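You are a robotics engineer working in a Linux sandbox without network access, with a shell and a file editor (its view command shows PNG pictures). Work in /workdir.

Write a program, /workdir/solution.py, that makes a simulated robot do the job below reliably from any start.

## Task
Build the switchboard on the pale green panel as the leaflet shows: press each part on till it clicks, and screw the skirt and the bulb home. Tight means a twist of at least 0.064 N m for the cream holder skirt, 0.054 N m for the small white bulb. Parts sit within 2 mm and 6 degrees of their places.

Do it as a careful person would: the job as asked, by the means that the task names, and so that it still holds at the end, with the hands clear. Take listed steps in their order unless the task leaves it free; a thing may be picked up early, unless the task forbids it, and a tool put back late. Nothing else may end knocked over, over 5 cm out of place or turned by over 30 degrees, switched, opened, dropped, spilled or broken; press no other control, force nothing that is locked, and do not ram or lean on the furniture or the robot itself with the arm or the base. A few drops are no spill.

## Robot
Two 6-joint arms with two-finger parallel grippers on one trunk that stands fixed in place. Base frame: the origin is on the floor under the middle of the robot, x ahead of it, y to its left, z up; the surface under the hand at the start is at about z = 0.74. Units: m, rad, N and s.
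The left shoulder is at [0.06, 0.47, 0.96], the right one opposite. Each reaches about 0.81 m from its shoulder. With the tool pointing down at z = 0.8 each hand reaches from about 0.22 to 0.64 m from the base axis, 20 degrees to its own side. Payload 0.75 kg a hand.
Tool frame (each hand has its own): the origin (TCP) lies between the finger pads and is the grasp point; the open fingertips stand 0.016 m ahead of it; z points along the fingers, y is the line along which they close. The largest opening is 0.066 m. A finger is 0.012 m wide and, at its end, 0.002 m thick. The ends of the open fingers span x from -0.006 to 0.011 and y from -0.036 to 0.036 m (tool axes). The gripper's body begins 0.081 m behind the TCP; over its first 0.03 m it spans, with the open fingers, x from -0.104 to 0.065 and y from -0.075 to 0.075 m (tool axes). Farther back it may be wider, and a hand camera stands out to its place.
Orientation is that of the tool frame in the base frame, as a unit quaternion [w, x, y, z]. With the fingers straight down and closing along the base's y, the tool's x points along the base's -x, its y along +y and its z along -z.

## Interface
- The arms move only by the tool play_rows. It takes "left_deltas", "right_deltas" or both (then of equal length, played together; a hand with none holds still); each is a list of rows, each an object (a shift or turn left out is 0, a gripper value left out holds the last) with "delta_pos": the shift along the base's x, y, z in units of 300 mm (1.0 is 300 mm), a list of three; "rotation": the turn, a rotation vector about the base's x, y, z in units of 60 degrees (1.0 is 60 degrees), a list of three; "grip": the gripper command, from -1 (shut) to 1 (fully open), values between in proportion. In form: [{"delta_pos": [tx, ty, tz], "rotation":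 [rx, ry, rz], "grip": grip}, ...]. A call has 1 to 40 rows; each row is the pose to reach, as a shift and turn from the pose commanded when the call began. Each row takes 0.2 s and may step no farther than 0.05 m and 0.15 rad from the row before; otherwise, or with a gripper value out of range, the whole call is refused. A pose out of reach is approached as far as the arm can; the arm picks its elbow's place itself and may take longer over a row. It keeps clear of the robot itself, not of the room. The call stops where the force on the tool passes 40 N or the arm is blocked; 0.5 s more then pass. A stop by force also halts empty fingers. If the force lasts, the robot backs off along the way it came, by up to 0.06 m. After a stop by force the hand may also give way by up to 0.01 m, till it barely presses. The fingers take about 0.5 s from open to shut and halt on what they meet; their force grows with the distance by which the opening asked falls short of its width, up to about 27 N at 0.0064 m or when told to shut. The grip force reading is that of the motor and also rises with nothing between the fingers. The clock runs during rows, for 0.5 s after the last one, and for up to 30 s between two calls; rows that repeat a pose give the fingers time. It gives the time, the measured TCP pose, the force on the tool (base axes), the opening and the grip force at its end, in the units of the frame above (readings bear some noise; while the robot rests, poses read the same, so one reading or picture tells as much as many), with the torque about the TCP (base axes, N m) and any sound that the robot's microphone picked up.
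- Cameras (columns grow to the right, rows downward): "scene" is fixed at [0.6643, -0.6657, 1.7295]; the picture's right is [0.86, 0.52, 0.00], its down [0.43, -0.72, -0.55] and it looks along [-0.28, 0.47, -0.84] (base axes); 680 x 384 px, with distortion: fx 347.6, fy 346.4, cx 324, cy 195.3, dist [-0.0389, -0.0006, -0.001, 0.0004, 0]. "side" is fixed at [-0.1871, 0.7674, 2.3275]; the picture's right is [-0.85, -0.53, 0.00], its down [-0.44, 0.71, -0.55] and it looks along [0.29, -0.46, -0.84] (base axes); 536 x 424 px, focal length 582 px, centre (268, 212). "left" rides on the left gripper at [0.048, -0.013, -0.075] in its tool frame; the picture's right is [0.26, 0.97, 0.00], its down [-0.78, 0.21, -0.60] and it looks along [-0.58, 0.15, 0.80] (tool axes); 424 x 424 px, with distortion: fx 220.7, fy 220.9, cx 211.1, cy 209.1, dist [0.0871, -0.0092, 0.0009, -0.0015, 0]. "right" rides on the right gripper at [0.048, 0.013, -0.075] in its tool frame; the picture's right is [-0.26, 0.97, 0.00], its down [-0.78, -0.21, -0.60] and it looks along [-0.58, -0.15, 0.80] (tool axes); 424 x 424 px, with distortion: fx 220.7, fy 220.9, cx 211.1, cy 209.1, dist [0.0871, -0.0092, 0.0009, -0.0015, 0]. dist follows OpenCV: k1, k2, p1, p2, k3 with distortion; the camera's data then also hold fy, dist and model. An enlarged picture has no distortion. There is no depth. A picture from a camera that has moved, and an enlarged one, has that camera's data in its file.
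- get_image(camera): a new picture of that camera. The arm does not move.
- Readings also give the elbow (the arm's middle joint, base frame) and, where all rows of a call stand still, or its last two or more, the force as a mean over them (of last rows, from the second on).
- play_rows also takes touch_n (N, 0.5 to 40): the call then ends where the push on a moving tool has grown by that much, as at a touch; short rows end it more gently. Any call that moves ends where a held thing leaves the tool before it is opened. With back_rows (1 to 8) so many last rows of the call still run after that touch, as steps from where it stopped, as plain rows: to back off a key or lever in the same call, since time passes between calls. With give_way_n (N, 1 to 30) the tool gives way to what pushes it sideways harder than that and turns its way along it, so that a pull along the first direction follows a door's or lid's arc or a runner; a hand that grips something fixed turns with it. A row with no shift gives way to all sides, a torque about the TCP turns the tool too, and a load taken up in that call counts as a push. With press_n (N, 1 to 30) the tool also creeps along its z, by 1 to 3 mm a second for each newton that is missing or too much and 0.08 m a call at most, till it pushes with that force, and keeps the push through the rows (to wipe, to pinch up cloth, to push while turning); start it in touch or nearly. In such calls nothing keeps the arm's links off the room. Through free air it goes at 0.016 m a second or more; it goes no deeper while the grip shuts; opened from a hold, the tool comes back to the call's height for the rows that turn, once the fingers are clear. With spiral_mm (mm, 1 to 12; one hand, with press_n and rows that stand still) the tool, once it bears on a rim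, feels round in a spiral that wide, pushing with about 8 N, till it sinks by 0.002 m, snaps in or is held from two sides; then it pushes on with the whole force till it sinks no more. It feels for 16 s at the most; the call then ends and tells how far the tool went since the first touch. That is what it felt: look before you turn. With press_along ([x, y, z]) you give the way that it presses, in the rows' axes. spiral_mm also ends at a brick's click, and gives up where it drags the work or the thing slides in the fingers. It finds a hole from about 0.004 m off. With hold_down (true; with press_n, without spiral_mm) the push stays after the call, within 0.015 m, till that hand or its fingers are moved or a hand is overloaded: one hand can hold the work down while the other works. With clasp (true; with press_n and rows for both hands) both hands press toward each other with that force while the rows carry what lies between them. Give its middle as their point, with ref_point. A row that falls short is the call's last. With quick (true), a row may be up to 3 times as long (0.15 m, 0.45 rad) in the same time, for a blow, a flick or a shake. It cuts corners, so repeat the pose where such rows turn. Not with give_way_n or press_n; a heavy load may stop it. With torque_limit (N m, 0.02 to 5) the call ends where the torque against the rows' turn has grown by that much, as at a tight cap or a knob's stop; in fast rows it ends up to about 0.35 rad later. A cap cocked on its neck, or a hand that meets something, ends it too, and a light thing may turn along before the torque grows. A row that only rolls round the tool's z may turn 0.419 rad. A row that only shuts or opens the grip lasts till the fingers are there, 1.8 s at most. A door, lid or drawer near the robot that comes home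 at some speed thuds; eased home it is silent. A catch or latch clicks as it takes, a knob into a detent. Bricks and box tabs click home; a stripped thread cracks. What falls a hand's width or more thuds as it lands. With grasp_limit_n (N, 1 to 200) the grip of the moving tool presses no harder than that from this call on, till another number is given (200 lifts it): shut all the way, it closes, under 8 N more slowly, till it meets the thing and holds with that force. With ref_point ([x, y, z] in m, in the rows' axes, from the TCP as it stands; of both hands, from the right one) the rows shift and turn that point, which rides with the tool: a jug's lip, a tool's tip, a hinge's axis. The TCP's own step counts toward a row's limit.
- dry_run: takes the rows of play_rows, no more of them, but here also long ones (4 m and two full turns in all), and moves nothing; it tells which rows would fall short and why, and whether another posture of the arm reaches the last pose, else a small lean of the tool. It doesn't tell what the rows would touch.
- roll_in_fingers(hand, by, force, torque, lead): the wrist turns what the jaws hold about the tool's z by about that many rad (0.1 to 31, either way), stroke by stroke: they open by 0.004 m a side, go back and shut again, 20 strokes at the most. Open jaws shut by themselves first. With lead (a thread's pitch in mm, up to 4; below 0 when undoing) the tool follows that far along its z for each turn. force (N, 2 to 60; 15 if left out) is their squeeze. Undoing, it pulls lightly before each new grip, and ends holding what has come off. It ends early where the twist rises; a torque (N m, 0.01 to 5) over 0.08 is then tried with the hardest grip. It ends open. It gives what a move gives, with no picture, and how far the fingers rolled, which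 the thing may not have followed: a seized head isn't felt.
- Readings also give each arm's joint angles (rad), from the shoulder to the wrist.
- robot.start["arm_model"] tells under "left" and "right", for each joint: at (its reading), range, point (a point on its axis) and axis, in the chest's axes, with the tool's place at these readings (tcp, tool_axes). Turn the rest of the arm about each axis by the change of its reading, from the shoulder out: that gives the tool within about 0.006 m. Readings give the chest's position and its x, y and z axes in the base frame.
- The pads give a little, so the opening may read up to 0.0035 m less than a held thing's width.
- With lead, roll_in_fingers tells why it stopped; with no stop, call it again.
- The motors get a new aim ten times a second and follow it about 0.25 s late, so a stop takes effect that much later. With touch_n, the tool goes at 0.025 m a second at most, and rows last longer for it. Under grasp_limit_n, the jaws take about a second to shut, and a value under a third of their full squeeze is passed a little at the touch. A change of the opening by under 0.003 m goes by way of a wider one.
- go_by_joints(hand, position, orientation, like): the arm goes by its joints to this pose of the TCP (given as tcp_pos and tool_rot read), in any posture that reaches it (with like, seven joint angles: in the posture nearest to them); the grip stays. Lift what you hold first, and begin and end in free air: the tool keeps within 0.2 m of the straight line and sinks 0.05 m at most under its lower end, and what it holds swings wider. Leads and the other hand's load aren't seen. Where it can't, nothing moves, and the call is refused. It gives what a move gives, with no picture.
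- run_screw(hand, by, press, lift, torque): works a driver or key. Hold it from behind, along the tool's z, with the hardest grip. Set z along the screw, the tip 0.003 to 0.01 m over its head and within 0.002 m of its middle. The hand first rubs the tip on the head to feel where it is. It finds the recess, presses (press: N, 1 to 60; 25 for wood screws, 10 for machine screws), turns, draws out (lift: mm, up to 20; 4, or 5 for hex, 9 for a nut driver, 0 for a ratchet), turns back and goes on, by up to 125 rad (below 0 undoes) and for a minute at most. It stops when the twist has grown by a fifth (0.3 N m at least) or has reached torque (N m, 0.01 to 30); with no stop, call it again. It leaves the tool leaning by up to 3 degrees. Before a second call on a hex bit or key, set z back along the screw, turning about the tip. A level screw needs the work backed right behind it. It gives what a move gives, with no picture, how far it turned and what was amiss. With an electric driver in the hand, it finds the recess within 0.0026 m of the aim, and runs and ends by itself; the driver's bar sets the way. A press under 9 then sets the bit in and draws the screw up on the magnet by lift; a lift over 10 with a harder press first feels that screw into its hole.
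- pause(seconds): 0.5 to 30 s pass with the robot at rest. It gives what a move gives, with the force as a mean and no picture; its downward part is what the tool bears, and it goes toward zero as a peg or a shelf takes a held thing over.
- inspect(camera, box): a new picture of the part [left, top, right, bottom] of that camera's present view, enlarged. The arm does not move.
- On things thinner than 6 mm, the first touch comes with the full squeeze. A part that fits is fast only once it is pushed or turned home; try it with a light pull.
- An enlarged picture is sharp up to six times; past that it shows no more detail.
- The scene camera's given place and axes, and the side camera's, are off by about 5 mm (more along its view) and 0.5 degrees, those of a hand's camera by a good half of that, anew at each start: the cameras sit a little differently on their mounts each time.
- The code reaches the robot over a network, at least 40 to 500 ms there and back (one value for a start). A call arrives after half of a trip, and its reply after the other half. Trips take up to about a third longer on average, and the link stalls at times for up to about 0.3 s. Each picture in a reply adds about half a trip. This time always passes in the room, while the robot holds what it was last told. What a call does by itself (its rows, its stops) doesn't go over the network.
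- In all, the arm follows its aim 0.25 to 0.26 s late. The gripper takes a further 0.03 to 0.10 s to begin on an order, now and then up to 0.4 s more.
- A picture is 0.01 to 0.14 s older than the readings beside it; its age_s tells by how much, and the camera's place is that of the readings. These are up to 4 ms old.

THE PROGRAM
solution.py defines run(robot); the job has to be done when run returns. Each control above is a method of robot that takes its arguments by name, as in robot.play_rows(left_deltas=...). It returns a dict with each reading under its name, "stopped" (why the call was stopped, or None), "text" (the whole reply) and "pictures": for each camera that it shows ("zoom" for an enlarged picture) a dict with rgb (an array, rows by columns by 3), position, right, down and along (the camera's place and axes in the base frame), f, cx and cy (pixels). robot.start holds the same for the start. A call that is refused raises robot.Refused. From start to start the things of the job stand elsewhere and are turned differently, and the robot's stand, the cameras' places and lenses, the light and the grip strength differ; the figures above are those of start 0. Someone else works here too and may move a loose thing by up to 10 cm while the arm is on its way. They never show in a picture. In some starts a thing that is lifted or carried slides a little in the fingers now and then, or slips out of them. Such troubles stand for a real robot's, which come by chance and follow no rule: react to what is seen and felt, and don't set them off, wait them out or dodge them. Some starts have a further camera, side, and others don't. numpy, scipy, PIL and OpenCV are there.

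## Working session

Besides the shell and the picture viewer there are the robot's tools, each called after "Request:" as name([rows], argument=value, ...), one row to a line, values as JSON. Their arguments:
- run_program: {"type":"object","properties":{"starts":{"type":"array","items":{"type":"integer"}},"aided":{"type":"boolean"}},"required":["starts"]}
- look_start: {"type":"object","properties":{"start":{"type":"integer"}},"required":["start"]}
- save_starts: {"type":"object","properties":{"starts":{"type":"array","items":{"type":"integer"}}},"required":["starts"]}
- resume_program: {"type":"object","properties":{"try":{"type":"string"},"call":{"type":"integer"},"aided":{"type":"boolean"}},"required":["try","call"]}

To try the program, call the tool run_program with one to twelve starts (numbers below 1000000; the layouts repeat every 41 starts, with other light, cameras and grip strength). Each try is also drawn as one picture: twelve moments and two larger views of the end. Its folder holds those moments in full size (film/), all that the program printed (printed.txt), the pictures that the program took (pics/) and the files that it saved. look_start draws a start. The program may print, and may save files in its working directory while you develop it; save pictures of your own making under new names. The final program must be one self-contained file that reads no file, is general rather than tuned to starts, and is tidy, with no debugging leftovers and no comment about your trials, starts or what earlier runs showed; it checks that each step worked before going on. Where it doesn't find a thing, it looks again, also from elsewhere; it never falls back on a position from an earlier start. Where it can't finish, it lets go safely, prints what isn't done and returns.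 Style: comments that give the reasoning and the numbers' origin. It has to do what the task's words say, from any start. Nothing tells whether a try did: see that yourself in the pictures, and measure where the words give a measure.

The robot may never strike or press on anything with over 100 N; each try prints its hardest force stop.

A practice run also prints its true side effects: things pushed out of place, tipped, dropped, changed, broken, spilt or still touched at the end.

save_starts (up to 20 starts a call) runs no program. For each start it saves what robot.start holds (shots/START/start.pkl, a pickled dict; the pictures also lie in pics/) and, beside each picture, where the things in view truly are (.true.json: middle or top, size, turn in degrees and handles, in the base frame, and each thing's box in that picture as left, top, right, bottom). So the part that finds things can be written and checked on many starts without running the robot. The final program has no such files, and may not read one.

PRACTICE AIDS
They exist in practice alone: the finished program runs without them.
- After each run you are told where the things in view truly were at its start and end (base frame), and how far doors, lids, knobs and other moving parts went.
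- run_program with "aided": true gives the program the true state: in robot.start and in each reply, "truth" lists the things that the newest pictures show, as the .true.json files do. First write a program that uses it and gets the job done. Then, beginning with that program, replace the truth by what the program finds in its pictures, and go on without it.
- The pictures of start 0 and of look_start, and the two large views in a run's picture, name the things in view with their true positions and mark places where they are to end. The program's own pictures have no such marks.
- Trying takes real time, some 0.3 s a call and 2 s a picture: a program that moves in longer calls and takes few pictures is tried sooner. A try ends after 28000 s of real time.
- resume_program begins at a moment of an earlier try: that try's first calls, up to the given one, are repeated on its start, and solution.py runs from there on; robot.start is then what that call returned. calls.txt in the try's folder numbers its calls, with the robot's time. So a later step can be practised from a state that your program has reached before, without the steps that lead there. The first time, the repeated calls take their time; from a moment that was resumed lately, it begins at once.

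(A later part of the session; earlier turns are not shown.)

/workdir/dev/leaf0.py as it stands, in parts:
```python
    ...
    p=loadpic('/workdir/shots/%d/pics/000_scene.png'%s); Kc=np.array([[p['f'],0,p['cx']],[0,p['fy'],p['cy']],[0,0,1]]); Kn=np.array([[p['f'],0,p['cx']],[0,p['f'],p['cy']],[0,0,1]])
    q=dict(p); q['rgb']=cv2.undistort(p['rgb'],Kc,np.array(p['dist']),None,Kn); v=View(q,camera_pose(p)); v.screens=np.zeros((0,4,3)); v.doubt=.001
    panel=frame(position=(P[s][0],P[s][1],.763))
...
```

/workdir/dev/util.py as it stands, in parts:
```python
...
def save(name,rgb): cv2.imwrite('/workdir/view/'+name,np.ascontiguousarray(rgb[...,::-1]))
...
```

```bash
cd /workdir && sed -n 586,672p solution.py; sed -n 1113,1330p solution.py; cat runs/039_start233/pics/677_zoom.json; ls -d runs/035_* runs/031_* runs/030_* | tr '\n' ' '; ls runs/035_start214 | grep -c pkl; ls runs/035_start214 | grep "survey\|state" | tr '\n' ' '; sed -n 60,70p dev/harness.py | cut -c1-300
```

```text
def face_normals(faces):
    """Normals as long as the faces' areas."""
    return np.cross(faces[..., 2, :] - faces[..., 0, :], faces[..., 3, :] - faces[..., 1, :]) / 2


def hidden(points, eye, faces, slack=0.6 * MM):
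    """Which points lie behind one of the faces, as seen from the eye."""
    corners, normals = faces - eye, face_normals(faces)
    level = (corners[:, 0] * normals).sum(1)
    corners, normals, level = corners[level < 0], normals[level < 0], level[level < 0]
    rays = (points - eye) - slack * unit(points - eye)
    behind = rays @ normals.T < level
    for k in range(4):
        behind &= rays @ np.cross(corners[:, k], corners[:, k - 1]).T >= 0
    return behind.any(1)


def spread_directions(count):
    k = np.arange(count) + 0.5
    z, angle = 1 - 2 * k / count, k * np.pi * (3 - 5 ** 0.5)
    return np.c_[np.sqrt(1 - z * z) * np.cos(angle), np.sqrt(1 - z * z) * np.sin(angle), z]


DIRECTIONS = spread_directions(160)


class Shape:
    """A part's surface, sampled along its edges and over its faces. z is up when it is seated."""

    def __init__(self, *sweeps):
        self.rounded = sweeps[0][2]
        self.faces = np.vstack([s[0].reshape(-1, 4, 3) for s in sweeps])
        self.corners = np.unique(self.faces.reshape(-1, 3), axis=0)
        self.low, self.high = self.corners.min(0), self.corners.max(0)
        self.middle = (self.low + self.high) / 2
        self.radius = np.linalg.norm(self.corners - self.middle, axis=1).max()
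        self.sweeps = sweeps
        self.sample_edges()

    def sample_edges(self):
        edges = []
        for faces, colours, rounded in self.sweeps:
            normals = unit(face_normals(faces))
            for band, k in np.ndindex(faces.shape[:2]):
                a, b, _, d = faces[band, k]
                here, beside, below = normals[band, k], normals[band, k - 1], normals[max(band - 1, 0), k]
                # How plainly an edge shows when the faces on both sides are seen: fully where
                # the colour changes, faintly at a crease, not at all on a smooth bend.
                painted = band == 0 or colours[band] != colours[band - 1]
                edges.append((a, b, here, below, 1.0 if painted else 0.4 * (here @ below < 0.85)))
                edges.append((a, d, here, beside, 0.4 * (not rounded and here @ beside < 0.85)))
        samples = []
        for a, b, *rest in edges:
            length = np.linalg.norm(b - a)
            count = int(length / (2.2 * MM) + 0.8)
            samples += [(a + (b - a) * (k + 0.5) / count, unit(b - a), length / count, *rest)
                        for k in range(count)]
        (self.edge_points, self.edge_ways, self.edge_lengths, self.normals_a, self.normals_b,
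         self.edge_marks) = map(np.array, zip(*samples))

    def sample_faces(self, count=220):
        """Spots of equal area, and how large each of them looks from each of the DIRECTIONS."""
        colours = np.concatenate([np.repeat(s[1], s[0].shape[1]) for s in self.sweeps])
        normals = face_normals(self.faces)
        areas = np.linalg.norm(normals, axis=1)
        k = np.arange(count) + 0.5
        place = np.interp(k / count * areas.sum(), np.r_[0, np.cumsum(areas)], np.arange(len(areas) + 1))
        which, u, v = place.astype(int), place[:, None] % 1, (k[:, None] * 0.618034) % 1
        a, b, c, d = np.moveaxis(self.faces[which], 1, 0)
        # Faces narrow toward one side, so the way across is warped to keep the spots even.
        near, far = (np.linalg.norm(e, axis=1, keepdims=True) for e in (b - a, c - d))
        v = v * (near + far) / (near + np.sqrt(near ** 2 + v * (far ** 2 - near ** 2)))
        self.spots = (a + (b - a) * u) * (1 - v) + (d + (c - d) * u) * v
        self.spot_normals, self.spot_colours = unit(normals[which]), colours[which]
        self.spot_sizes = np.array([
            np.maximum(self.spot_normals @ way, 0) * ~hidden(self.spots, way, self.faces, 0.05 * MM)
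            for way in DIRECTIONS]) * areas.sum() / count

    def outline(self, eye):
        """The edge samples that show from an eye in the shape's frame, and how plainly."""
        rays = eye - self.edge_points
        front_a, front_b = (rays * self.normals_a).sum(1) > 0, (rays * self.normals_b).sum(1) > 0
        marks = np.where(front_a != front_b, 1.0, self.edge_marks * front_a)
        ids = np.flatnonzero(marks)
        lifted = self.edge_points[ids] + 0.1 * MM * (self.normals_a[ids] + self.normals_b[ids])
        ids = ids[~hidden(lifted, eye, self.faces)]
        return ids, marks[ids]
def refine(kind, pose, views, room, blurs=(2.5, 2, 1.5, 1.2, 1, 0.7, 0.5, 0.4)):
    """Fit a loose part to the edges: flat on its floor, unless a tilted pose fits plainly better."""
    shape, screens = kind.shape, [np.vstack([v.screens, room.screens()]) for v in views]
    free, free_share = fit(shape, pose, views, lying_doubt(5, 4, 14, 15), screens, blurs)
    up = free[2, :3]
    turned = (np.array(kind.rests)[:, None] @ kind.turns[:, :3, :3])[:, :, 2].reshape(-1, 3)
    level = turned[(turned @ up).argmax()]
    if shape.rounded:
        level = np.r_[unit(up[:2]) * np.linalg.norm(level[:2]), level[2]]
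    righting = unit(np.cross(level, up)) * angle_between(level, up)
    middle = carry(free, shape.middle[None])
    flat = resting(shape, (free[:3, :3] @ turn(righting))[None], middle[:, :2], room)[0]
    # Near the board's edge, the part may be on either level.
    rises = np.unique(room.floor(square(middle, 7 * MM, 7 * MM))) - room.floor(middle)
    flat, flat_share = max((fit(shape, shifted(flat, rise * UP), views, lying_doubt(5, 1.2, 0.5, 15), screens,
                                blurs[2:]) for rise in rises), key=lambda entry: entry[1])
    return (free, free_share) if free_share > flat_share + 0.04 else (flat, flat_share)


def views_on(point, views, most=3):
    """Those of the views that show the point, the most central first."""
    showing = [(np.abs(v.project(point)[0] - v.size / 2).max(), k) for k, v in enumerate(views)
               if v.shows(point[None])]
    return [views[k] for _, k in sorted(showing)[:most]]


def detail(shape, pose, views):
    """How much edge a pose claims: a plain side fits wherever one with a hollow does, but explains less."""
    outlines = [shape.outline(carry(inverse(pose), view.eye[None])[0]) for view in views]
    return sum(shape.edge_lengths[ids] @ marks for ids, marks in outlines)


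def turned_about(thing, rotation):
    """The thing's pose after a turn about its own middle."""
    return frame(rotation, thing.middle - rotation @ thing.middle) @ thing.pose


def right_way_round(bush, views):
    """A bush's two ends differ only in their bevels, by half a millimetre, which takes a finer fit."""
    shape = bush.kind.shape
    return max(bush.pose, bush.pose @ frame(spin(0, np.pi), 2 * shape.middle), key=lambda pose: fit(
        shape, pose, views, lying_doubt(1, 1, 2, 2), blurs=(0.5, 0.35, 0.25, 0.15, 0.15))[1] + 0.01 * pose[2, 2])


def identify(spots, area, names, views, room, kinds, rng, hints):
    """The thing that best explains a blob whose pixels lie over the spots, or None.

    The hints are things as they were last known.
    """
    def judge(name, pose):
        shape = kinds[name].shape
        pose, share = refine(kinds[name], pose, views, room)
        gains = paint_gain(shape, pose[None], views)
        purity = gains.max() / shape.spot_sizes.sum(1).mean()
        # Most parts stand upright, which decides between poses that look alike.
        return (gains.mean() * share ** 2 * detail(shape, pose, views) ** 0.5 * (1 + 0.06 * pose[2, 2]),
                Thing(name, kinds[name], pose, share * min(purity / 0.4, 1)))

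    tries = []
    for name in names:
        kind = kinds[name]
        if 0.25 * area < kind.shape.spot_sizes.sum(1).max() < 9 * area:
            tries += [(*paint_search(kind, rest, spots, views, room, rng), name) for rest in kind.rests]
    tries.sort(key=lambda entry: -entry[0])
    judged = [judge(name, pose) for gain, pose, name in tries[:7] if gain > max(0.6 * tries[0][0], 0)]
    judged += [judge(hint.name, hint.pose) for hint in hints
               if hint.name in names and np.linalg.norm(spots - hint.middle[:2], axis=1).min() < 8 * MM]
    if not judged:
        return None
    best = max(judged, key=lambda entry: entry[0])[1]
    # Paint hardly tells which way the top of a part points that lies on its side.
    judged += [judge(thing.name, turned_about(thing, spin(2, np.pi))) for _, thing in judged
               if thing.name == best.name and abs(thing.pose[2, 2]) < 0.7]
    best = max(judged, key=lambda entry: entry[0])[1]
    if 0.15 < best.quality < 0.5:
        # A poor fit may be a part that lies tipped, on the board's edge or on something else.
        for tip in turn(20 * DEG * spin(2, np.arange(4) * np.pi / 2)[:, 0] @ room.panel[:3, :3].T):
            judged.append(judge(best.name, turned_about(best, tip)))
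        best = max(judged, key=lambda entry: entry[0])[1]
    if best.name == "bush":
        best.pose = right_way_round(best, views)
    return best


def blobs(view, paints):
    """Pixels (of the full picture) of each patch that has one of the paints."""
    odds = view.odds[[list(PAINTS).index(paint) for paint in paints]].max(0)
    mask = (cv2.GaussianBlur(odds, (0, 0), 1.2) > 0.25).astype(np.uint8)
    for contour in cv2.findContours(mask, cv2.RETR_EXTERNAL, cv2.CHAIN_APPROX_SIMPLE)[0]:
        filled = cv2.drawContours(np.zeros_like(mask), [contour], 0, 1, -1)
        yield np.argwhere(filled)[:, ::-1] * 2 + 0.5


def find_things(views, room, kinds, rng, near=None, within=np.inf, hints=()):
    """The parts in the views that the room doesn't hold yet, optionally only those near a point."""
    patches, found = [], room.loose()
    known = len(found)
    for view in views:
        view.odds = paint_odds(view, room)
        for paints, colours in FAMILIES:
            names = [name for name, kind in kinds.items() if kind.colour in colours]
            patches += [(view, pixels, names) for pixels in blobs(view, paints)]
    # A second round takes up what is left of blobs in which two parts touch.
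    for view, pixels, names in sorted(patches, key=lambda patch: -len(patch[1])) * 2:
        whole = len(pixels)
        for thing in found:
            hull = cv2.convexHull(view.project(thing.corners)[0].astype(np.float32))
            cover = cv2.fillConvexPoly(np.zeros(view.size[::-1], np.uint8), hull.astype(np.int32), 1)
            cover = cv2.dilate(cover, np.ones((7, 7), np.uint8))
            pixels = pixels[cover[pixels[:, 1].astype(int), pixels[:, 0].astype(int)] == 0]
        points = view.on_level(pixels, BOARD_Z + 12 * MM)
        if near is not None:
            points = points[np.linalg.norm((points - near)[:, :2], axis=1) < within]
        if len(points) < 8:
            continue
        middle = points.mean(0)
        area = len(points) * (2 * np.linalg.norm(middle - view.eye) / view.f) ** 2
        # The smallest part, a bush, shows 150 square mm. A found part leaves a fringe of its blob.
        if area < (60 if len(points) > 0.15 * whole else 200) * MM ** 2:
            continue
        chosen = [view] + [v for v in views_on(middle, views) if v is not view][:2]
        spots = middle + (points - middle) * rng.uniform(0, 1, (len(points), 1))
        spots = spots[:, :2] + rng.normal(size=(len(spots), 2)) * 3 * MM
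        thing = identify(spots, area, names, chosen, room, kinds, rng, hints)
        if thing and thing.quality > 0.2 and not any(overlap(thing, other) for other in found):
            found.append(thing)
    return found[known:]


def find_by_edges(name, kind, point, views, room, rng, count=400):
    """A part within about 3 cm of a point on the panel, or None.

    On top of seated parts it doesn't stand out by its paint, so many poses are simply tried.
    """
    def merit(entry):
        pose, share = entry
        sunk = room.floor(carry(pose, kind.shape.middle[None]))[0] - carry(pose, kind.shape.corners)[:, 2].min()
        return share ** 2 * detail(kind.shape, pose, views) ** 0.5 * (-5 * MM < sunk < 12 * MM)

    rests = np.array(kind.rests)[rng.integers(len(kind.rests), size=count)]
    poses = resting(kind.shape, spin(2, rng.uniform(0, 2 * np.pi, count)) @ rests,
                    point[:2] + rng.normal(size=(count, 2)) * 11 * MM, room)
    fits = [(pose, 0) for pose in poses]
    for blurs, keep in (((4, 3, 2, 1.4), 40), ((3, 2, 1.4, 1, 0.7, 0.5), 1)):
        fits = [fit(kind.shape, pose, views, lying_doubt(6, 5, 15, 20), blurs=blurs) for pose, _ in fits]
        fits = sorted(fits, key=merit)[-keep:]
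    return Thing(name, kind, *fits[0]) if fits[0][1] > 0.5 else None


def overlap(a, b):
    """Whether two things claim the same room."""
    return any(solid.distance(carry(one.pose, one.kind.shape.spots)).min() < -5 * MM
               or solid.distance(one.middle) < 0
               for one, other in ((a, b), (b, a)) for solid in other.kind.solids(other.pose))


def find_leaflet(views, panel):
    """The leaflet's pose from its edges, or None."""
    fits = [fit(LEAFLET, leaflet_pose(panel, yaw * DEG, aside * MM), views, lying_doubt(15, 2, 1.5, 5),
                blurs=(10, 8, 6, 6, 4, 3, 2, 1, 0.7))
            for yaw in (-4.5, 0, 4.5) for aside in (-45, -22, 0, 22, 45)]
    pose, share = max(fits, key=lambda entry: entry[1])
    return pose if share > 0.7 else None


# ---------------------------------------------------------------------------------------------
# Fitting a shape to the edges in pictures
# ---------------------------------------------------------------------------------------------

def slopes(view):
    """The picture's structure tensor, on a scale that gives dark things their contrast too."""
    if not hasattr(view, "tensor"):
        light = cv2.GaussianBlur(np.log(view.rgb.astype(np.float32) + 14), (0, 0), 1.1)
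        gx, gy = (cv2.Sobel(light, -1, k, 1 - k) / 8 for k in (1, 0))
        view.tensor = np.dstack([(gx * gx).mean(2), (gx * gy).mean(2), (gy * gy).mean(2)])
    return view.tensor


def match_edges(shape, pose, view, blur, screens):
    """Compare the shape's outline with the picture, looking some `blur` metres to each side.

    Gives for each sample that should show: its point, the direction in which it can be told
    to move, how far the picture's edge lies that way, its weight, and how well it is found.
    """
    ids, marks = shape.outline(carry(inverse(pose), view.eye[None])[0])
    points, ways = carry(pose, shape.edge_points[ids]), shape.edge_ways[ids] @ pose[:3, :3].T
    pixels, depth = view.project(points)
    keep = view.contains(pixels, 4) & ~hidden(points, view.eye, screens)
    if keep.sum() < 6:
        return None
    points, ways, pixels, depth = points[keep], ways[keep], pixels[keep], depth[keep]
    across = np.cross(unit(points - view.eye), ways)
    weights = marks[keep] * shape.edge_lengths[ids[keep]] * np.linalg.norm(across, axis=1)
    across = unit(across)
    run = unit(view.project(points + 1e-4 * ways)[0] - pixels)
    normal = np.c_[-run[:, 1], run[:, 0]]
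    scale = ((view.project(points + 1e-4 * across)[0] - pixels) * normal).sum(1) / 1e-4
    normal, scale = normal * np.sign(scale)[:, None], np.maximum(np.abs(scale), 1)
    width = np.maximum(blur * scale, 0.8)[:, None]
    reach = int(min(2.6 * np.median(width), 60)) + 2
    steps = np.arange(-reach, reach + 1)
    line = (pixels[:, None] + steps[:, None] * normal[:, None]).astype(np.float32)
    xx, xy, yy = np.moveaxis(cv2.remap(slopes(view), line, None, cv2.INTER_LINEAR), -1, 0)
    nx, ny = normal[:, :1], normal[:, 1:]
    power = np.maximum(xx * nx * nx + 2 * xy * nx * ny + yy * ny * ny, 1e-10)
    slope = np.sqrt(power)
    before, here, after = slope[:, :-2], slope[:, 1:-1], slope[:, 2:]
    offsets = steps[1:-1] + 0.5 * (before - after) / np.minimum(before - 2 * here + after, -1e-6)
    # An edge counts by its slope (0.015 a pixel is thrice the grain) and if it runs the right way.
    strength = ((here >= before) & (here > after)) * here ** 2 / (here ** 2 + 0.015 ** 2)
    strength *= np.minimum(power / (xx + yy + 1e-10), 1)[:, 1:-1] ** 5
    belief = strength * np.exp(-0.5 * (offsets / width) ** 2)
    found = belief.max(1)
    belief *= strength * np.sqrt(here)
    shifts = (belief * offsets).sum(1) / (belief.sum(1) + 1e-9) / scale
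    return points, across, shifts, weights, found


{"position": [0.5137, -0.3613, 0.8845], "right": [0.0592, -0.9217, 0.3835], "down": [-0.9903, -0.0058, 0.1389], "along": [-0.1259, -0.3879, -0.9131], "f": 480.3, "cx": 203.4, "cy": 438.0, "age_s": 0.028}runs/030_start109 runs/030_start114 runs/030_start77 runs/030_start78 runs/030_start79 runs/030_start80 runs/030_start84 runs/030_start85 runs/030_start86 runs/030_start90 runs/030_start92 runs/030_start98 runs/031_start100 runs/031_start101 runs/031_start103 runs/031_start107 runs/031_start150 runs/031_start82 runs/031_start88 runs/031_start94 runs/031_start95 runs/031_start96 runs/031_start97 runs/031_start99 runs/035_start213 runs/035_start214 runs/035_start215 runs/035_start216 runs/035_start217 runs/035_start218 runs/035_start219 runs/035_start220 runs/035_start221 runs/035_start286 runs/035_start327 runs/035_start40 418
ov_001_survey.jpg ov_077_survey.jpg state_00.pkl state_01.pkl state_02.pkl state_03.pkl state_04.pkl state_05.pkl state_06.pkl state_07.pkl state_08.pkl state_09.pkl state_10.pkl state_11.pkl state_12.pkl state_13.pkl state_14.pkl state_15.pkl state_16.pkl state_17.pkl state_end.pkl v_001_survey.pkl v_001_survey01.pkl v_001_survey02.pkl v_001_survey03.pkl v_001_survey04.pkl v_001_survey05.pkl v_001_survey06.pkl v_001_survey07.pkl v_001_survey08.pkl v_001_survey09.pkl v_001_survey10.pkl v_001_survey11.pkl v_001_survey12.pkl v_001_survey13.pkl v_001_survey14.pkl v_001_survey15.pkl v_001_survey16.pkl v_001_survey17.pkl v_001_survey18.pkl v_001_survey19.pkl v_001_survey20.pkl v_001_survey21.pkl v_001_survey22.pkl v_001_survey23.pkl v_001_survey24.pkl v_001_survey25.pkl v_001_survey26.pkl v_001_survey27.pkl v_001_survey28.pkl v_001_survey29.pkl v_077_survey.pkl v_077_survey01.pkl v_077_survey02.pkl v_077_survey03.pkl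 v_077_survey04.pkl v_077_survey05.pkl v_077_survey06.pkl v_077_survey07.pkl v_077_survey08.pkl v_077_survey09.pkl v_077_survey10.pkl v_077_survey11.pkl v_077_survey12.pkl v_077_survey13.pkl v_077_survey14.pkl v_077_survey15.pkl v_077_survey16.pkl v_077_survey17.pkl v_077_survey18.pkl v_077_survey19.pkl v_077_survey20.pkl v_077_survey21.pkl v_077_survey22.pkl v_077_survey23.pkl v_077_survey24.pkl v_077_survey25.pkl v_077_survey26.pkl         if p[0]=='obj': c=globals()[p[1]]; o=c.__new__(c); o.__dict__.update({k:un(x) for k,x in p[2].items()}); return o
        return p[1]
    for n,d in arms.items(): A[n].__dict__.update({k:un(x) for k,x in d.items()})
    job.__dict__.update({k:un(x) for k,x in dd.items()})
    if not hasattr(job.room,'table'):
        job.room.table=job.room.panel
        for a in A.values(): a.lag[:,1]=LAG[:,1]
    if 'wanted' in dd: job.steps=STEPS[19-len(job.__dict__.pop('wanted')):]; job.doubts={}
    return job
TRACE=open('trace.txt','w')
def trace(a):
```

```bash
cd /workdir && grep -n "stopped\|\.play(" solution.py; sed -n 2253,2268p solution.py; grep -v "play_rows$\|inspect$" runs/039_start242/calls.txt | head; python3 -c "
from PIL import Image, ImageDraw
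import glob, os
runs=[r for r in sorted(glob.glob('runs/039_*')) if '233' not in r]
W=320
out=Image.new('RGB',(W*6,W*2))
for i,r in enumerate(runs):
    f=sorted(glob.glob(r+'/pics/*.png'), key=lambda f:int(os.path.basename(f).split('_')[0]))[-1]
    im=Image.open(f).convert('RGB').resize((W,W),Image.LANCZOS)
    ImageDraw.Draw(im).text((4,4),r[-8:],fill=(255,255,0))
    out.paste(im,((i%6)*W,(i//6)*W))
out.save('view/end039.png')
"
```

```text
296:            if self.reply["stopped"] or "out of reach" in self.reply["text"]:
299:                return self.reply["stopped"] or "out of reach"
323:        stopped = self.play(aims, None if opening is None else [grip_for(opening)] * len(aims))
324:        if stopped:
325:            raise Trouble(stopped)
353:        self.play([self.aim] * 2, [grip_for(opening)] * 2, **options)
374:            self.play([aim])
2262:            if arm.play([arm.joints_for(shifted(start, -sunk * UP)) - arm.offsets - lag + force * give] * 2):
2446:        stopped = arm.play(aims, torque_limit=TIGHT)
2448:        if not stopped:
2450:        elif "torque" not in stopped:
2451:            raise Trouble(stopped)
2454:        return turned, bool(stopped)
2466:            turned, stopped = self.stroke(hold, seat, astray[2, 3], angle, *EFFORTS[effort])
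2475:            stops += stopped and down
2476:            if stopped and stops >= (2 if turned < 35 * DEG else 3):
    def press(self, arm, most):
        """Push straight down, harder and harder up to `most` newtons, till something clicks."""
        give, lag, start, snaps, pops = arm.give(arm.q), arm.lag_after(SINKING), arm.pose, arm.snaps, arm.pops
        for force in range(3, most + 1, 3):
            sunk = -arm.astray(start, PINCH)[2]
            # No catch, with the play of the joints, takes more than 16 mm; a part that tips jams.
            if self.loose_catches <= 0 or arm.snaps > snaps or sunk > 16 * MM or gap(start, arm.pose)[1] > 5 * DEG:
                break
            # The aim follows the hand down but not aside, which keeps the part upright.
            if arm.play([arm.joints_for(shifted(start, -sunk * UP)) - arm.offsets - lag + force * give] * 2):
                break
            # The robot stops at 40 N. A stack that has come loose under the fingertips could topple.
            if np.linalg.norm(arm.force) > 37 or arm.pops > pops and not self.hold:
                break
        arm.relax(3)

1 3.1 s go_by_joints
2 5.2 s go_by_joints
565 1032.9 s go_by_joints
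724 1347.4 s go_by_joints
733 1364.6 s go_by_joints
898 1730.1 s go_by_joints
905 1745.4 s go_by_joints
912 1761.3 s go_by_joints
```

View /workdir/view/end039.png

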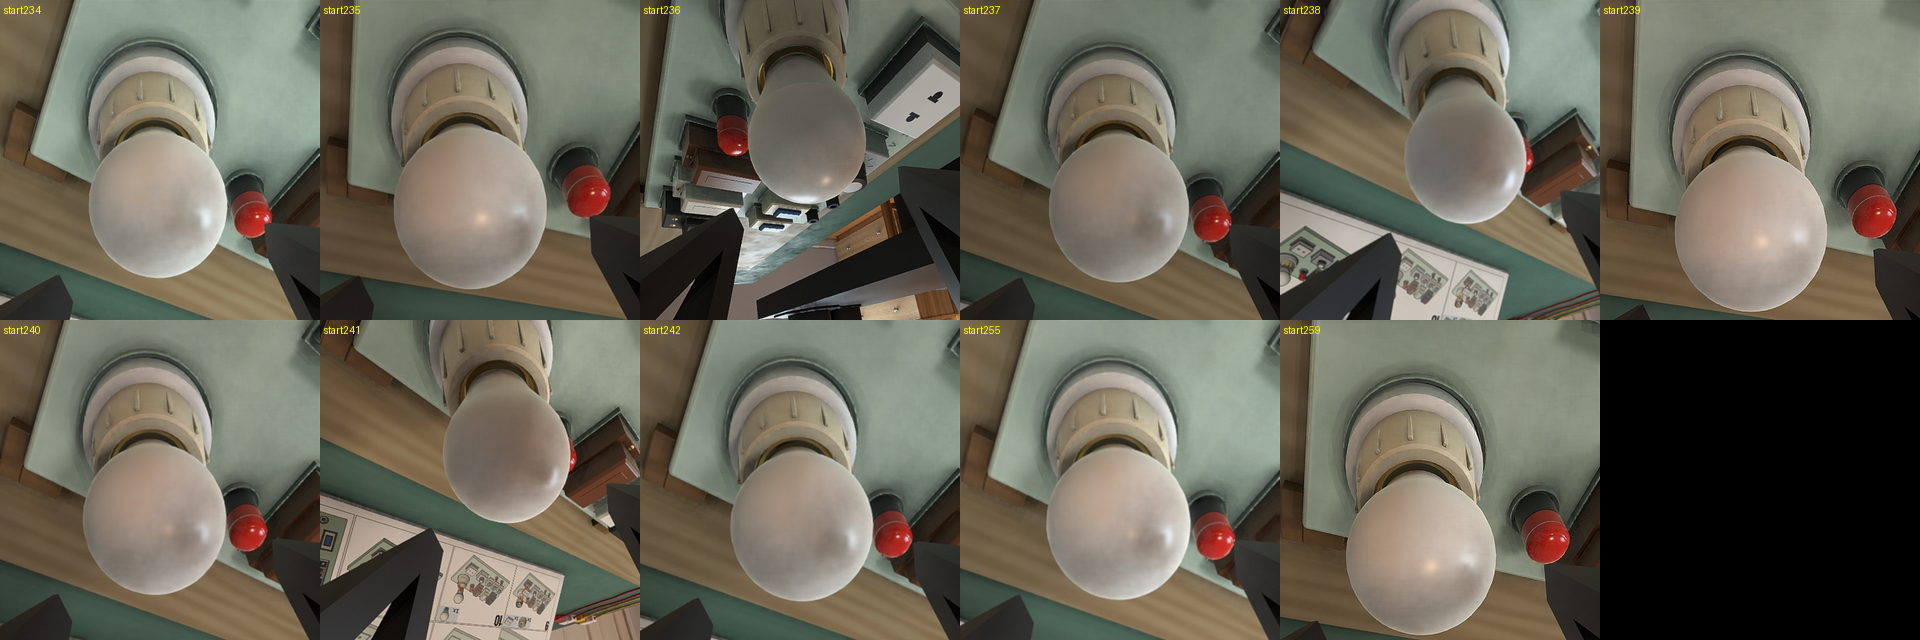

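```bash
cd /tmp/mem && grep -n "\.doubt\b" /workdir/solution.py; sed -i 's/^del views; /DOUBT=views[0].doubt; del views; /; s/v.screens=np.zeros((0,4,3));/v.screens=np.zeros((0,4,3)); v.doubt=DOUBT;/' /workdir/dev/mem.py && timeout 280 python3 /workdir/dev/mem.py /workdir/solution.py; sed -n 262,312p /workdir/solution.py; sed -n 378,412p /workdir/solution.py
```

```text
449:        view.screens, view.doubt = carry_faces(view.tool, finger_faces(self.width)), 1.0 * MM
1358:            give = np.linalg.inv(own[:3, :3] + np.eye(3) / view.doubt ** 2)
1957:    view.doubt, fits = 0.05 * MM, []
import                       {'VmHWM': 101, 'VmRSS': 101, 'RssAnon': 52} 0.7s
kinds                        {'VmHWM': 101, 'VmRSS': 101, 'RssAnon': 52} 1.7s
30 (424, 424, 3) uint8 9
views                        {'VmHWM': 117, 'VmRSS': 117, 'RssAnon': 68} 1.7s
leaflet                      {'VmHWM': 146, 'VmRSS': 140, 'RssAnon': 88} 7.0s
survey                       {'VmHWM': 236, 'VmRSS': 236, 'RssAnon': 181} 25.3s
20 12.851309705039224 24.84179297530721
after                        {'VmHWM': 236, 'VmRSS': 190, 'RssAnon': 135} 25.3s
[('outlet base', np.float64(0.5209912082675681), array([ 0.56411362, -0.41441622,  0.75949211]))]
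233 look                     {'VmHWM': 192, 'VmRSS': 192, 'RssAnon': 136} 26.8s

    def joints_for(self, tool):
        return backward(inverse(self.base) @ tool, self.shoulder)

    def room(self, q):
        """How far (rad) joint angles are from the nearest limit; below 0 they are out of range."""
        read = q - self.offsets
        return np.minimum(read - JOINT_LOW, JOINT_HIGH - read).min(-1)

    def jacobian(self, q):
        here, moved = self.pose_at(q), self.pose_at(q + 1e-6 * np.eye(6))
        return np.hstack([moved[:, :3, 3] - here[:3, 3],
                          turn_vector(moved[:, :3, :3] @ here[:3, :3].T)]).T / 1e-6

    # ----- moving

    def play(self, aims, grips=None, **options):
        """Send the joint aims as rows, splitting steps that are too long for one row."""
        grips = [self.grip] * len(aims) if grips is None else grips
        steps, last = [], self.aim
        for aim, grip in zip(aims, grips):
            distance, angle = gap(forward(last, self.shoulder), forward(aim, self.shoulder))
            count = int(max(distance / 0.046, angle / 0.138)) + 1
            steps += [(last + (aim - last) * (k + 1) / count, grip) for k in range(count)]
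            last = aim
        for first in range(0, len(steps), 40):
            origin, rows = forward(self.aim, self.shoulder), []
            for aim, grip in steps[first:first + 40]:
                tool = forward(aim, self.shoulder)
                rotation = turn_vector(tool[:3, :3] @ origin[:3, :3].T)
                rows.append({"delta_pos": ((tool[:3, 3] - origin[:3, 3]) / 0.3).tolist(),
                             "rotation": (rotation / (60 * DEG)).tolist(), "grip": float(grip)})
            self.note(self.robot.play_rows(**{f"{self.name}_deltas": rows}, **options))
            self.aim, self.grip = aim, grip
            if self.reply["stopped"] or "out of reach" in self.reply["text"]:
                # The robot has dropped the rest of the rows; it now aims about where it is.
                self.aim, self.aim_known = self.read - self.lag_after(0), False
                return self.reply["stopped"] or "out of reach"
        return None

    def lag_after(self, ways, q=None):
        """The lag of joints that have moved forward (1), back (-1) or not at all (0)."""
        _, shoulder, elbow, *_ = self.q if q is None else q
        lag = self.lag + LOAD_LAG * (UPPER_ARM * np.sin(shoulder + ELBOW_BEND) + FOREARM * np.sin(shoulder + elbow))
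        return (lag[0] * (1 + ways) + lag[1] * (1 - ways)) / 2

    def aims_for(self, path, ways=0):
        """Aims that lead each joint by its lag, and the way each joint moves last."""
        aims, last = [], self.q
        for q in path:
            ways, last = np.clip(ways + (q - last) / TREMBLE, -1, 1), q
        out = np.linalg.norm((self.pose_at(q)[:3, 3] - self.shoulder)[:2])
        return q - np.eye(6)[1] * height / max(out, 0.25)

    def astray(self, goal, point=np.zeros(3)):
        """Where a point of the tool is, counted from where it is at the goal."""
        return carry(self.pose - goal, point[None])[0]

    def steer(self, goal, point=np.zeros(3), free=True):
        """A step of a few millimetres, in which the point's place on the level matters most."""
        pose, jacobian = self.pose, self.jacobian(self.q)
        jacobian[:3] += np.cross(jacobian[3:].T, pose[:3, :3] @ point).T
        error = np.r_[-self.astray(goal, point), turn_vector(goal[:3, :3] @ pose[:3, :3].T)]
        allowed = np.array([0.15 * MM, 0.15 * MM, 0.5 * MM, 0.5 * DEG, 0.5 * DEG, 0.3 * DEG])
        # The elbow is the least exact joint, so it is spared. The shoulder overshoots when it
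        # turns back, so it is held still unless the tool is much too low.
        for shoulder in (1.5, 1e-4):
            effort = np.diag(1 / (np.array([1.5, shoulder, 0.5, 1.5, 1.5, 1.5]) * DEG))
            step = np.linalg.lstsq(np.vstack([jacobian / allowed[:, None], effort]),
                                   np.r_[error / allowed, np.zeros(6)], rcond=None)[0]
            if not -0.3 * DEG < step[1] < 0.03 * DEG:
                break
        self.follow([self.q + step], free=free)

    def settle(self, goal, point=np.zeros(3), within=0.7 * MM, tries=4):
        """Work off what friction left of the way, to `within` on the level and 1.5 mm in height."""
        for _ in range(tries):
            left = self.astray(goal, point)
            there = np.linalg.norm(left[:2]) < within and -3 * MM < left[2] < 1.5 * MM
            if there and gap(self.pose, goal)[1] < 1.2 * DEG:
                break
            self.steer(goal, point)
        return np.linalg.norm(self.astray(goal, point))

    def jump(self, aim):
        """Go by the robot's own joint move, after which the aim is known exactly."""Traceback (most recent call last):
  File "/workdir/dev/mem.py", line 27, in <module>
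    p=Planner(job.arms,room,t,job.seat_pose(STEPS[15]),job.rng); p.taking(); p.add_places(); mem('233 plan')
                                                                 ~~~~~~~~^^
  File "<string>", line 1606, in taking
  File "<string>", line 1615, in taking
Stuck: no grasp takes the outlet base
```

```bash
cd /tmp/mem && sed -n 946,1003p /workdir/solution.py; sed -i 's/^keep=job.room;/room.unseen=[]; room.leaflet_doubt=np.zeros(3); keep=job.room;/' /workdir/dev/mem.py && timeout 280 python3 /workdir/dev/mem.py /workdir/solution.py; sed -n 436,452p /workdir/solution.py; grep -n "def note" -A22 /workdir/solution.py
```

```text
class Room:
    """All that is known to stand on the table."""

    def __init__(self, panel):
        # The board may slide. What lies on the table is counted from where the panel stood at first.
        self.panel, self.table, self.things = panel, panel, []
        # Until it has been measured, the leaflet may be this much nearer or farther to a side.
        self.leaflet, self.leaflet_doubt = leaflet_pose(panel), np.array([25, 45, 0]) * MM
        # Until the parts have been found, the room up to the top of a standing bulb is taboo.
        self.unseen = [Solid(np.eye(4), (0, -1, 0), (1, 1, BOARD_Z + 85 * MM))]

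    def fixtures(self):
        return {name: Solid(self.panel, np.array(low) * MM, np.array(high) * MM, name == "cup")
                for name, (low, high) in FIXTURES.items()}

    def loose(self):
        return [thing for thing in self.things if not thing.seated]

    def is_covered(self, thing):
        """Whether another part sits on this one."""
        offsets = [(other.pose - thing.pose)[:3, 3] for other in self.things if other.seated]
        return any(np.hypot(x, y) < 5 * MM < z for x, y, z in offsets)

    def move_panel(self, motion, point, share=1.0):
        """Shift the board and what is on it, on the level, by a share of a motion seen at a point."""
        rotation = spin(2, share * turn_vector(motion[:3, :3])[2])
        shift = share * (carry(motion, point[None])[0] - point) * [1, 1, 0]
        level = frame(rotation, point + shift - rotation @ point)
        for thing in self.things:
            if self.floor(thing.middle) > BOARD_Z - 4 * MM:
                thing.pose = level @ thing.pose
        self.panel = level @ self.panel

    def solids(self, arm, without=None):
        """What this arm has to keep clear of, the other arm's parking place included."""
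        ys = sorted(-arm.side * np.array([0.4, 0.8]))
        return (list(self.fixtures().values()) + STAND + self.unseen
                + [Solid(np.eye(4), (-0.1, ys[0], 0.93), (0.44, ys[1], 1.5)),
                   Solid(self.leaflet, (-0.001, -0.212, -0.01) - self.leaflet_doubt,
                         (0.1, 0.212, 0.3) + self.leaflet_doubt)]
                + [s for t in self.things if t is not without for s in t.kind.solids(t.pose)])

    def floor(self, points):
        """The height of what bears a part above each of the points."""
        local = (points - self.panel[:3, 3]) @ self.panel[:3, :3] / MM
        heights = np.full(points.shape[:-1], -np.inf)
        for name, (low, high) in FIXTURES.items():
            over = ((local[..., :2] > low[:2]) & (local[..., :2] < high[:2])).all(-1)
            if name in ("table", "board", "panel"):
                heights = np.where(over, np.maximum(heights, high[2]), heights)
        # A part that has missed its seat may lie on those that are in theirs.
        for thing in self.things * bool(heights.max() == 0):
            place = (thing.pose - self.panel)[:3, 3] @ self.panel[:3, :3] / MM
            for x, y, _, top in thing.kind.blocks / MM if thing.seated else ():
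                over = (np.abs(local - place)[..., :2] < (x, y)).all(-1)
                heights = np.where(over, np.maximum(heights, place[2] + top), heights)
        return self.panel[2, 3] + heights * MM

import                       {'VmHWM': 101, 'VmRSS': 100, 'RssAnon': 52} 0.7s
kinds                        {'VmHWM': 101, 'VmRSS': 101, 'RssAnon': 52} 1.5s
30 (424, 424, 3) uint8 9
views                        {'VmHWM': 116, 'VmRSS': 116, 'RssAnon': 68} 1.5s
leaflet                      {'VmHWM': 146, 'VmRSS': 140, 'RssAnon': 88} 5.4s
survey                       {'VmHWM': 236, 'VmRSS': 236, 'RssAnon': 181} 26.7s
20 12.851309705039224 24.84179297530721
after                        {'VmHWM': 236, 'VmRSS': 190, 'RssAnon': 135} 26.7s
[('outlet base', np.float64(0.5209912082675681), array([ 0.56411362, -0.41441622,  0.75949211]))]
233 look                     {'VmHWM': 192, 'VmRSS': 192, 'RssAnon': 136} 27.9s
233 plan                     {'VmHWM': 192, 'VmRSS': 192, 'RssAnon': 136} 31.7s
plan skirt                   {'VmHWM': 192, 'VmRSS': 192, 'RssAnon': 136} 33.3s
plan breaker                 {'VmHWM': 192, 'VmRSS': 192, 'RssAnon': 136} 41.9s
plan holder                  {'VmHWM': 192, 'VmRSS': 192, 'RssAnon': 136} 44.5s
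plan bulb                    {'VmHWM': 192, 'VmRSS': 192, 'RssAnon': 136} 45.2s
plan bush                    {'VmHWM': 217, 'VmRSS': 204, 'RssAnon': 148} 51.6s
plan bush                    {'VmHWM': 239, 'VmRSS': 215, 'RssAnon': 159} 77.5s
            k1, k2 = self.lens["dist"][:2]
            pixels = (flat * (1 + k1 * r2 + k2 * r2 ** 2) * self.lens["f"]
                      + [self.lens["cx"], self.lens["cy"]]).clip(0, size)
            # Enlarging more than six times adds no detail.
            half = np.clip(np.ptp(pixels, axis=0).max() / 2 * margin, size / 12, size / 2)
            middle = np.clip((pixels.min(0) + pixels.max(0)) / 2, half, size - half)
        box = np.clip(np.round(np.r_[middle - half, middle + half]), 0, size).astype(int)
        reply = self.robot.inspect(camera=self.name, box=box.tolist())
        picture = reply["pictures"]["zoom"]
        self.listen(reply)
        read = backward(camera_pose(picture) @ inverse(self.given_mount), self.shoulder)
        view = View(picture, self.pose_at(read + self.offsets) @ self.mount)
        view.read, view.tool, view.width = read, self.pose_at(read + self.offsets), self.width
        view.screens, view.doubt = carry_faces(view.tool, finger_faces(self.width)), 1.0 * MM
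        return view


232:    def note(self, reply):
233-        """Take over the readings of a reply."""
234-        def value(key):
235-            return np.array(reply[f"{self.name}_{key}"], float)
236-
237-        rotation = Rotation.from_quat(np.roll(value("tool_rot"), -1)).as_matrix()
238-        self.read_pose = frame(rotation, value("tcp_pos"))
239-        self.read = backward(self.read_pose, self.shoulder)
240-        self.force, self.width = value("ft_force"), float(value("width"))
241-        self.reply = reply
242-        self.listen(reply)
243-
244-    def listen(self, reply):
245-        """A catch snaps as it takes, and pops as it lets go."""
246-        heard = " ".join(line for line in reply["text"].splitlines() if line.startswith("heard"))
247-        self.snaps += heard.count("snap")
248-        self.pops += heard.count("pop")
249-
250-    # ----- kinematics
251-
252-    @property
253-    def q(self):
254-        return self.read + self.offsets
```

Request:
run_program(starts=[274,243,244,246])

```text
start 274: the program ran to its end; ended at 1792 s after 997 calls; force stops 1, the hardest at 40 N; side effects: none; picture: runs/040_start274/film.png
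truly, at the start (base frame, m): black circuit breaker middle [0.333, 0.333, 0.77], turned 93.0 degrees; white fuse base middle [0.505, 0.463, 0.749], turned -177.0 degrees; white fuse carrier middle [0.594, -0.033, 0.762], turned 91.0 degrees; brown fuse base middle [0.339, 0.411, 0.754], turned 83.0 degrees; brown fuse carrier middle [0.548, 0.387, 0.762], turned -165.0 degrees; cream light switch middle [0.333, 0.2, 0.761], turned 127.0 degrees; cream light switch middle [0.726, 0.329, 0.752], turned 56.0 degrees; cream light switch middle [0.301, -0.022, 0.758], turned 70.0 degrees; rubber cable bush middle [0.385, -0.184, 0.757], turned -133.0 degrees; rubber cable bush middle [0.395, 0.202, 0.757], turned -38.0 degrees; pilot lamp body middle [0.423, 0.16, 0.761], turned 15.0 degrees; red lamp lens middle [0.559, 0.239, 0.757], turned -38.0 degrees; grey fan regulator middle [0.624, -0.336, 0.762], turned 169.0 degrees; black regulator knob middle [0.299, -0.235, 0.748], turned -89.0 degrees; outlet contact base middle [0.568, -0.414, 0.759], turned -174.0 degrees; white outlet cover middle [0.427, -0.462, 0.751], turned 78.0 degrees
truly, at the end (base frame, m): black circuit breaker middle [0.487, 0.076, 0.785], turned -90.0 degrees; white fuse base middle [0.487, 0.028, 0.773], turned -90.0 degrees; white fuse carrier middle [0.487, 0.028, 0.784], turned 91.0 degrees; brown fuse base middle [0.487, -0.016, 0.773], turned -90.0 degrees; brown fuse carrier middle [0.487, -0.016, 0.785], turned 90.0 degrees; cream light switch middle [0.409, 0.042, 0.775], turned 90.0 degrees; cream light switch middle [0.409, 0.004, 0.775], turned 90.0 degrees; cream light switch middle [0.409, 0.08, 0.775], turned -90.0 degrees; rubber cable bush middle [0.364, 0.021, 0.772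], turned -131.0 degrees; rubber cable bush middle [0.364, 0.061, 0.772], turned -168.0 degrees; pilot lamp body middle [0.494, -0.051, 0.776], turned 105.0 degrees; red lamp lens middle [0.494, -0.051, 0.789], turned 11.0 degrees; grey fan regulator middle [0.403, -0.049, 0.78], turned -90.0 degrees; black regulator knob middle [0.403, -0.049, 0.795], turned -60.0 degrees; outlet contact base middle [0.403, -0.118, 0.773], turned -90.0 degrees; white outlet cover middle [0.403, -0.118, 0.782], turned -89.0 degrees
Setback: the white base is not where it was.
Setback: the skirt does not go down onto its thread.
The switchboard is built: every catch has clicked, and the skirt and the bulb are tight.

start 243: the program ran to its end; ended at 1703 s after 922 calls; force stops 0; side effects: none; picture: runs/040_start243/film.png
truly, at the start (base frame, m): black circuit breaker middle [0.37, 0.325, 0.77], turned -41.0 degrees; white fuse base middle [0.592, 0.058, 0.758], turned -65.0 degrees; white fuse carrier middle [0.299, 0.495, 0.753], turned 161.0 degrees; brown fuse base middle [0.544, 0.475, 0.758], turned -124.0 degrees; brown fuse carrier middle [0.599, 0.158, 0.762], turned 126.0 degrees; cream light switch middle [0.625, 0.409, 0.757], turned -131.0 degrees; cream light switch middle [0.315, 0.57, 0.752], turned 146.0 degrees; cream light switch middle [0.338, 0.252, 0.761], turned -146.0 degrees; rubber cable bush middle [0.48, 0.303, 0.757], turned 66.0 degrees; rubber cable bush middle [0.449, 0.232, 0.757], turned 118.0 degrees; pilot lamp body middle [0.538, 0.56, 0.752], turned 96.0 degrees; red lamp lens middle [0.456, 0.564, 0.748], turned -75.0 degrees; grey fan regulator middle [0.52, -0.317, 0.766], turned 1.0 degrees; black regulator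 knob middle [0.332, -0.158, 0.757], turned -44.0 degrees; outlet contact base middle [0.602, -0.112, 0.759], turned 60.0 degrees; white outlet cover middle [0.406, -0.419, 0.746], turned -114.0 degrees
truly, at the end (base frame, m): black circuit breaker middle [0.488, 0.174, 0.785], turned -90.0 degrees; white fuse base middle [0.488, 0.126, 0.773], turned -90.0 degrees; white fuse carrier middle [0.488, 0.126, 0.784], turned -90.0 degrees; brown fuse base middle [0.488, 0.082, 0.773], turned 90.0 degrees; brown fuse carrier middle [0.488, 0.082, 0.784], turned 90.0 degrees; cream light switch middle [0.41, 0.14, 0.775], turned -90.0 degrees; cream light switch middle [0.41, 0.102, 0.775], turned 90.0 degrees; cream light switch middle [0.41, 0.178, 0.775], turned -90.0 degrees; rubber cable bush middle [0.365, 0.119, 0.772], turned -130.0 degrees; rubber cable bush middle [0.365, 0.159, 0.772], turned -117.0 degrees; pilot lamp body middle [0.495, 0.047, 0.776], turned 124.0 degrees; red lamp lens middle [0.495, 0.047, 0.789], turned -28.0 degrees; grey fan regulator middle [0.404, 0.049, 0.78], turned -90.0 degrees; black regulator knob middle [0.404, 0.049, 0.795], turned 155.0 degrees; outlet contact base middle [0.404, -0.02, 0.773], turned 90.0 degrees; white outlet cover middle [0.404, -0.02, 0.782], turned 90.0 degrees
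The switchboard is built: every catch has clicked, and the skirt and the bulb are tight.

start 244: the program ran to its end; ended at 1986 s after 1010 calls; force stops 0; side effects: none; picture: runs/040_start244/film.png
truly, at the start (base frame, m): black circuit breaker middle [0.449, 0.173, 0.77], turned -118.0 degrees; white fuse base middle [0.609, 0.114, 0.758], turned 103.0 degrees; white fuse carrier middle [0.509, 0.356, 0.762], turned -33.0 degrees; brown fuse base middle [0.529, 0.266, 0.758], turned -36.0 degrees; brown fuse carrier middle [0.508, 0.455, 0.753], turned -3.0 degrees; cream light switch middle [0.614, 0.224, 0.759], turned 100.0 degrees; cream light switch middle [0.31, 0.435, 0.752], turned -114.0 degrees; cream light switch middle [0.279, 0.321, 0.752], turned -16.0 degrees; rubber cable bush middle [0.296, 0.206, 0.748], turned 42.0 degrees; rubber cable bush middle [0.624, -0.011, 0.748], turned 121.0 degrees; pilot lamp body middle [0.391, 0.248, 0.761], turned 10.0 degrees; red lamp lens middle [0.555, 0.361, 0.757], turned 129.0 degrees; grey fan regulator middle [0.571, -0.226, 0.766], turned 158.0 degrees; black regulator knob middle [0.372, -0.501, 0.748], turned 37.0 degrees; outlet contact base middle [0.283, -0.486, 0.75], turned -25.0 degrees; white outlet cover middle [0.502, -0.385, 0.755], turned 129.0 degrees
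truly, at the end (base frame, m): black circuit breaker middle [0.487, 0.076, 0.785], turned 90.0 degrees; white fuse base middle [0.487, 0.028, 0.773], turned -90.0 degrees; white fuse carrier middle [0.487, 0.028, 0.785], turned 90.0 degrees; brown fuse base middle [0.487, -0.016, 0.773], turned 90.0 degrees; brown fuse carrier middle [0.487, -0.016, 0.785], turned 90.0 degrees; cream light switch middle [0.409, 0.08, 0.775], turned 90.0 degrees; cream light switch middle [0.409, 0.004, 0.775], turned 90.0 degrees; cream light switch middle [0.409, 0.042, 0.775], turned -90.0 degrees; rubber cable bush middle [0.364, 0.061, 0.772], turned -33.0 degrees; rubber cable bush middle [0.364, 0.021, 0.772], turned -80.0 degrees; pilot lamp body middle [0.494, -0.051, 0.776], turned 70.0 degrees; red lamp lens middle [0.494, -0.051, 0.789], turned 130.0 degrees; grey fan regulator middle [0.403, -0.049, 0.78], turned 90.0 degrees; black regulator knob middle [0.403, -0.049, 0.795], turned 81.0 degrees; outlet contact base middle [0.403, -0.118, 0.773], turned 90.0 degrees; white outlet cover middle [0.403, -0.118, 0.782], turned 90.0 degrees
Setback: the white carrier is not where it was.
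Setback: no grasp takes the bush.
The switchboard is built: every catch has clicked, and the skirt and the bulb are tight.

start 246: the program ran to its end; ended at 2099 s after 1091 calls; force stops 0; side effects: none; picture: runs/040_start246/film.png
truly, at the start (base frame, m): black circuit breaker middle [0.453, 0.325, 0.761], turned 171.0 degrees; white fuse base middle [0.517, 0.093, 0.758], turned 111.0 degrees; white fuse carrier middle [0.558, 0.234, 0.762], turned 137.0 degrees; brown fuse base middle [0.626, 0.149, 0.755], turned 118.0 degrees; brown fuse carrier middle [0.521, 0.173, 0.762], turned 170.0 degrees; cream light switch middle [0.618, -0.129, 0.758], turned 110.0 degrees; cream light switch middle [0.323, 0.069, 0.761], turned -112.0 degrees; cream light switch middle [0.43, 0.037, 0.761], turned 161.0 degrees; rubber cable bush middle [0.292, 0.309, 0.748], turned 177.0 degrees; rubber cable bush middle [0.385, 0.263, 0.748], turned 73.0 degrees; pilot lamp body middle [0.637, 0.074, 0.752], turned -161.0 degrees; red lamp lens middle [0.42, 0.266, 0.748], turned -18.0 degrees; grey fan regulator middle [0.301, -0.304, 0.763], turned -82.0 degrees; black regulator knob middle [0.497, -0.379, 0.757], turned -52.0 degrees; outlet contact base middle [0.369, -0.514, 0.759], turned -109.0 degrees; white outlet cover middle [0.498, -0.55, 0.755], turned -111.0 degrees
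truly, at the end (base frame, m): black circuit breaker middle [0.487, -0.075, 0.785], turned 89.0 degrees; white fuse base middle [0.487, -0.123, 0.773], turned 91.0 degrees; white fuse carrier middle [0.487, -0.123, 0.785], turned 90.0 degrees; brown fuse base middle [0.487, -0.167, 0.773], turned 90.0 degrees; brown fuse carrier middle [0.487, -0.167, 0.784], turned 90.0 degrees; cream light switch middle [0.409, -0.109, 0.775], turned -90.0 degrees; cream light switch middle [0.409, -0.147, 0.775], turned 90.0 degrees; cream light switch middle [0.409, -0.071, 0.775], turned 90.0 degrees; rubber cable bush middle [0.364, -0.09, 0.772], turned -69.0 degrees; rubber cable bush middle [0.364, -0.13, 0.772], turned 169.0 degrees; pilot lamp body middle [0.494, -0.202, 0.776], turned 138.0 degrees; red lamp lens middle [0.494, -0.202, 0.789], turned -40.0 degrees; grey fan regulator middle [0.403, -0.2, 0.78], turned -90.0 degrees; black regulator knob middle [0.403, -0.2, 0.795], turned 42.0 degrees; outlet contact base middle [0.403, -0.269, 0.773], turned -90.0 degrees; white outlet cover middle [0.403, -0.269, 0.782], turned -90.0 degrees
Setback: the breaker does not go into its seat.
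Setback: the white carrier is not where it was.
Setback: the outlet base does not go into its seat.
The switchboard is built: every catch has clicked, and the skirt and the bulb are tight.
```

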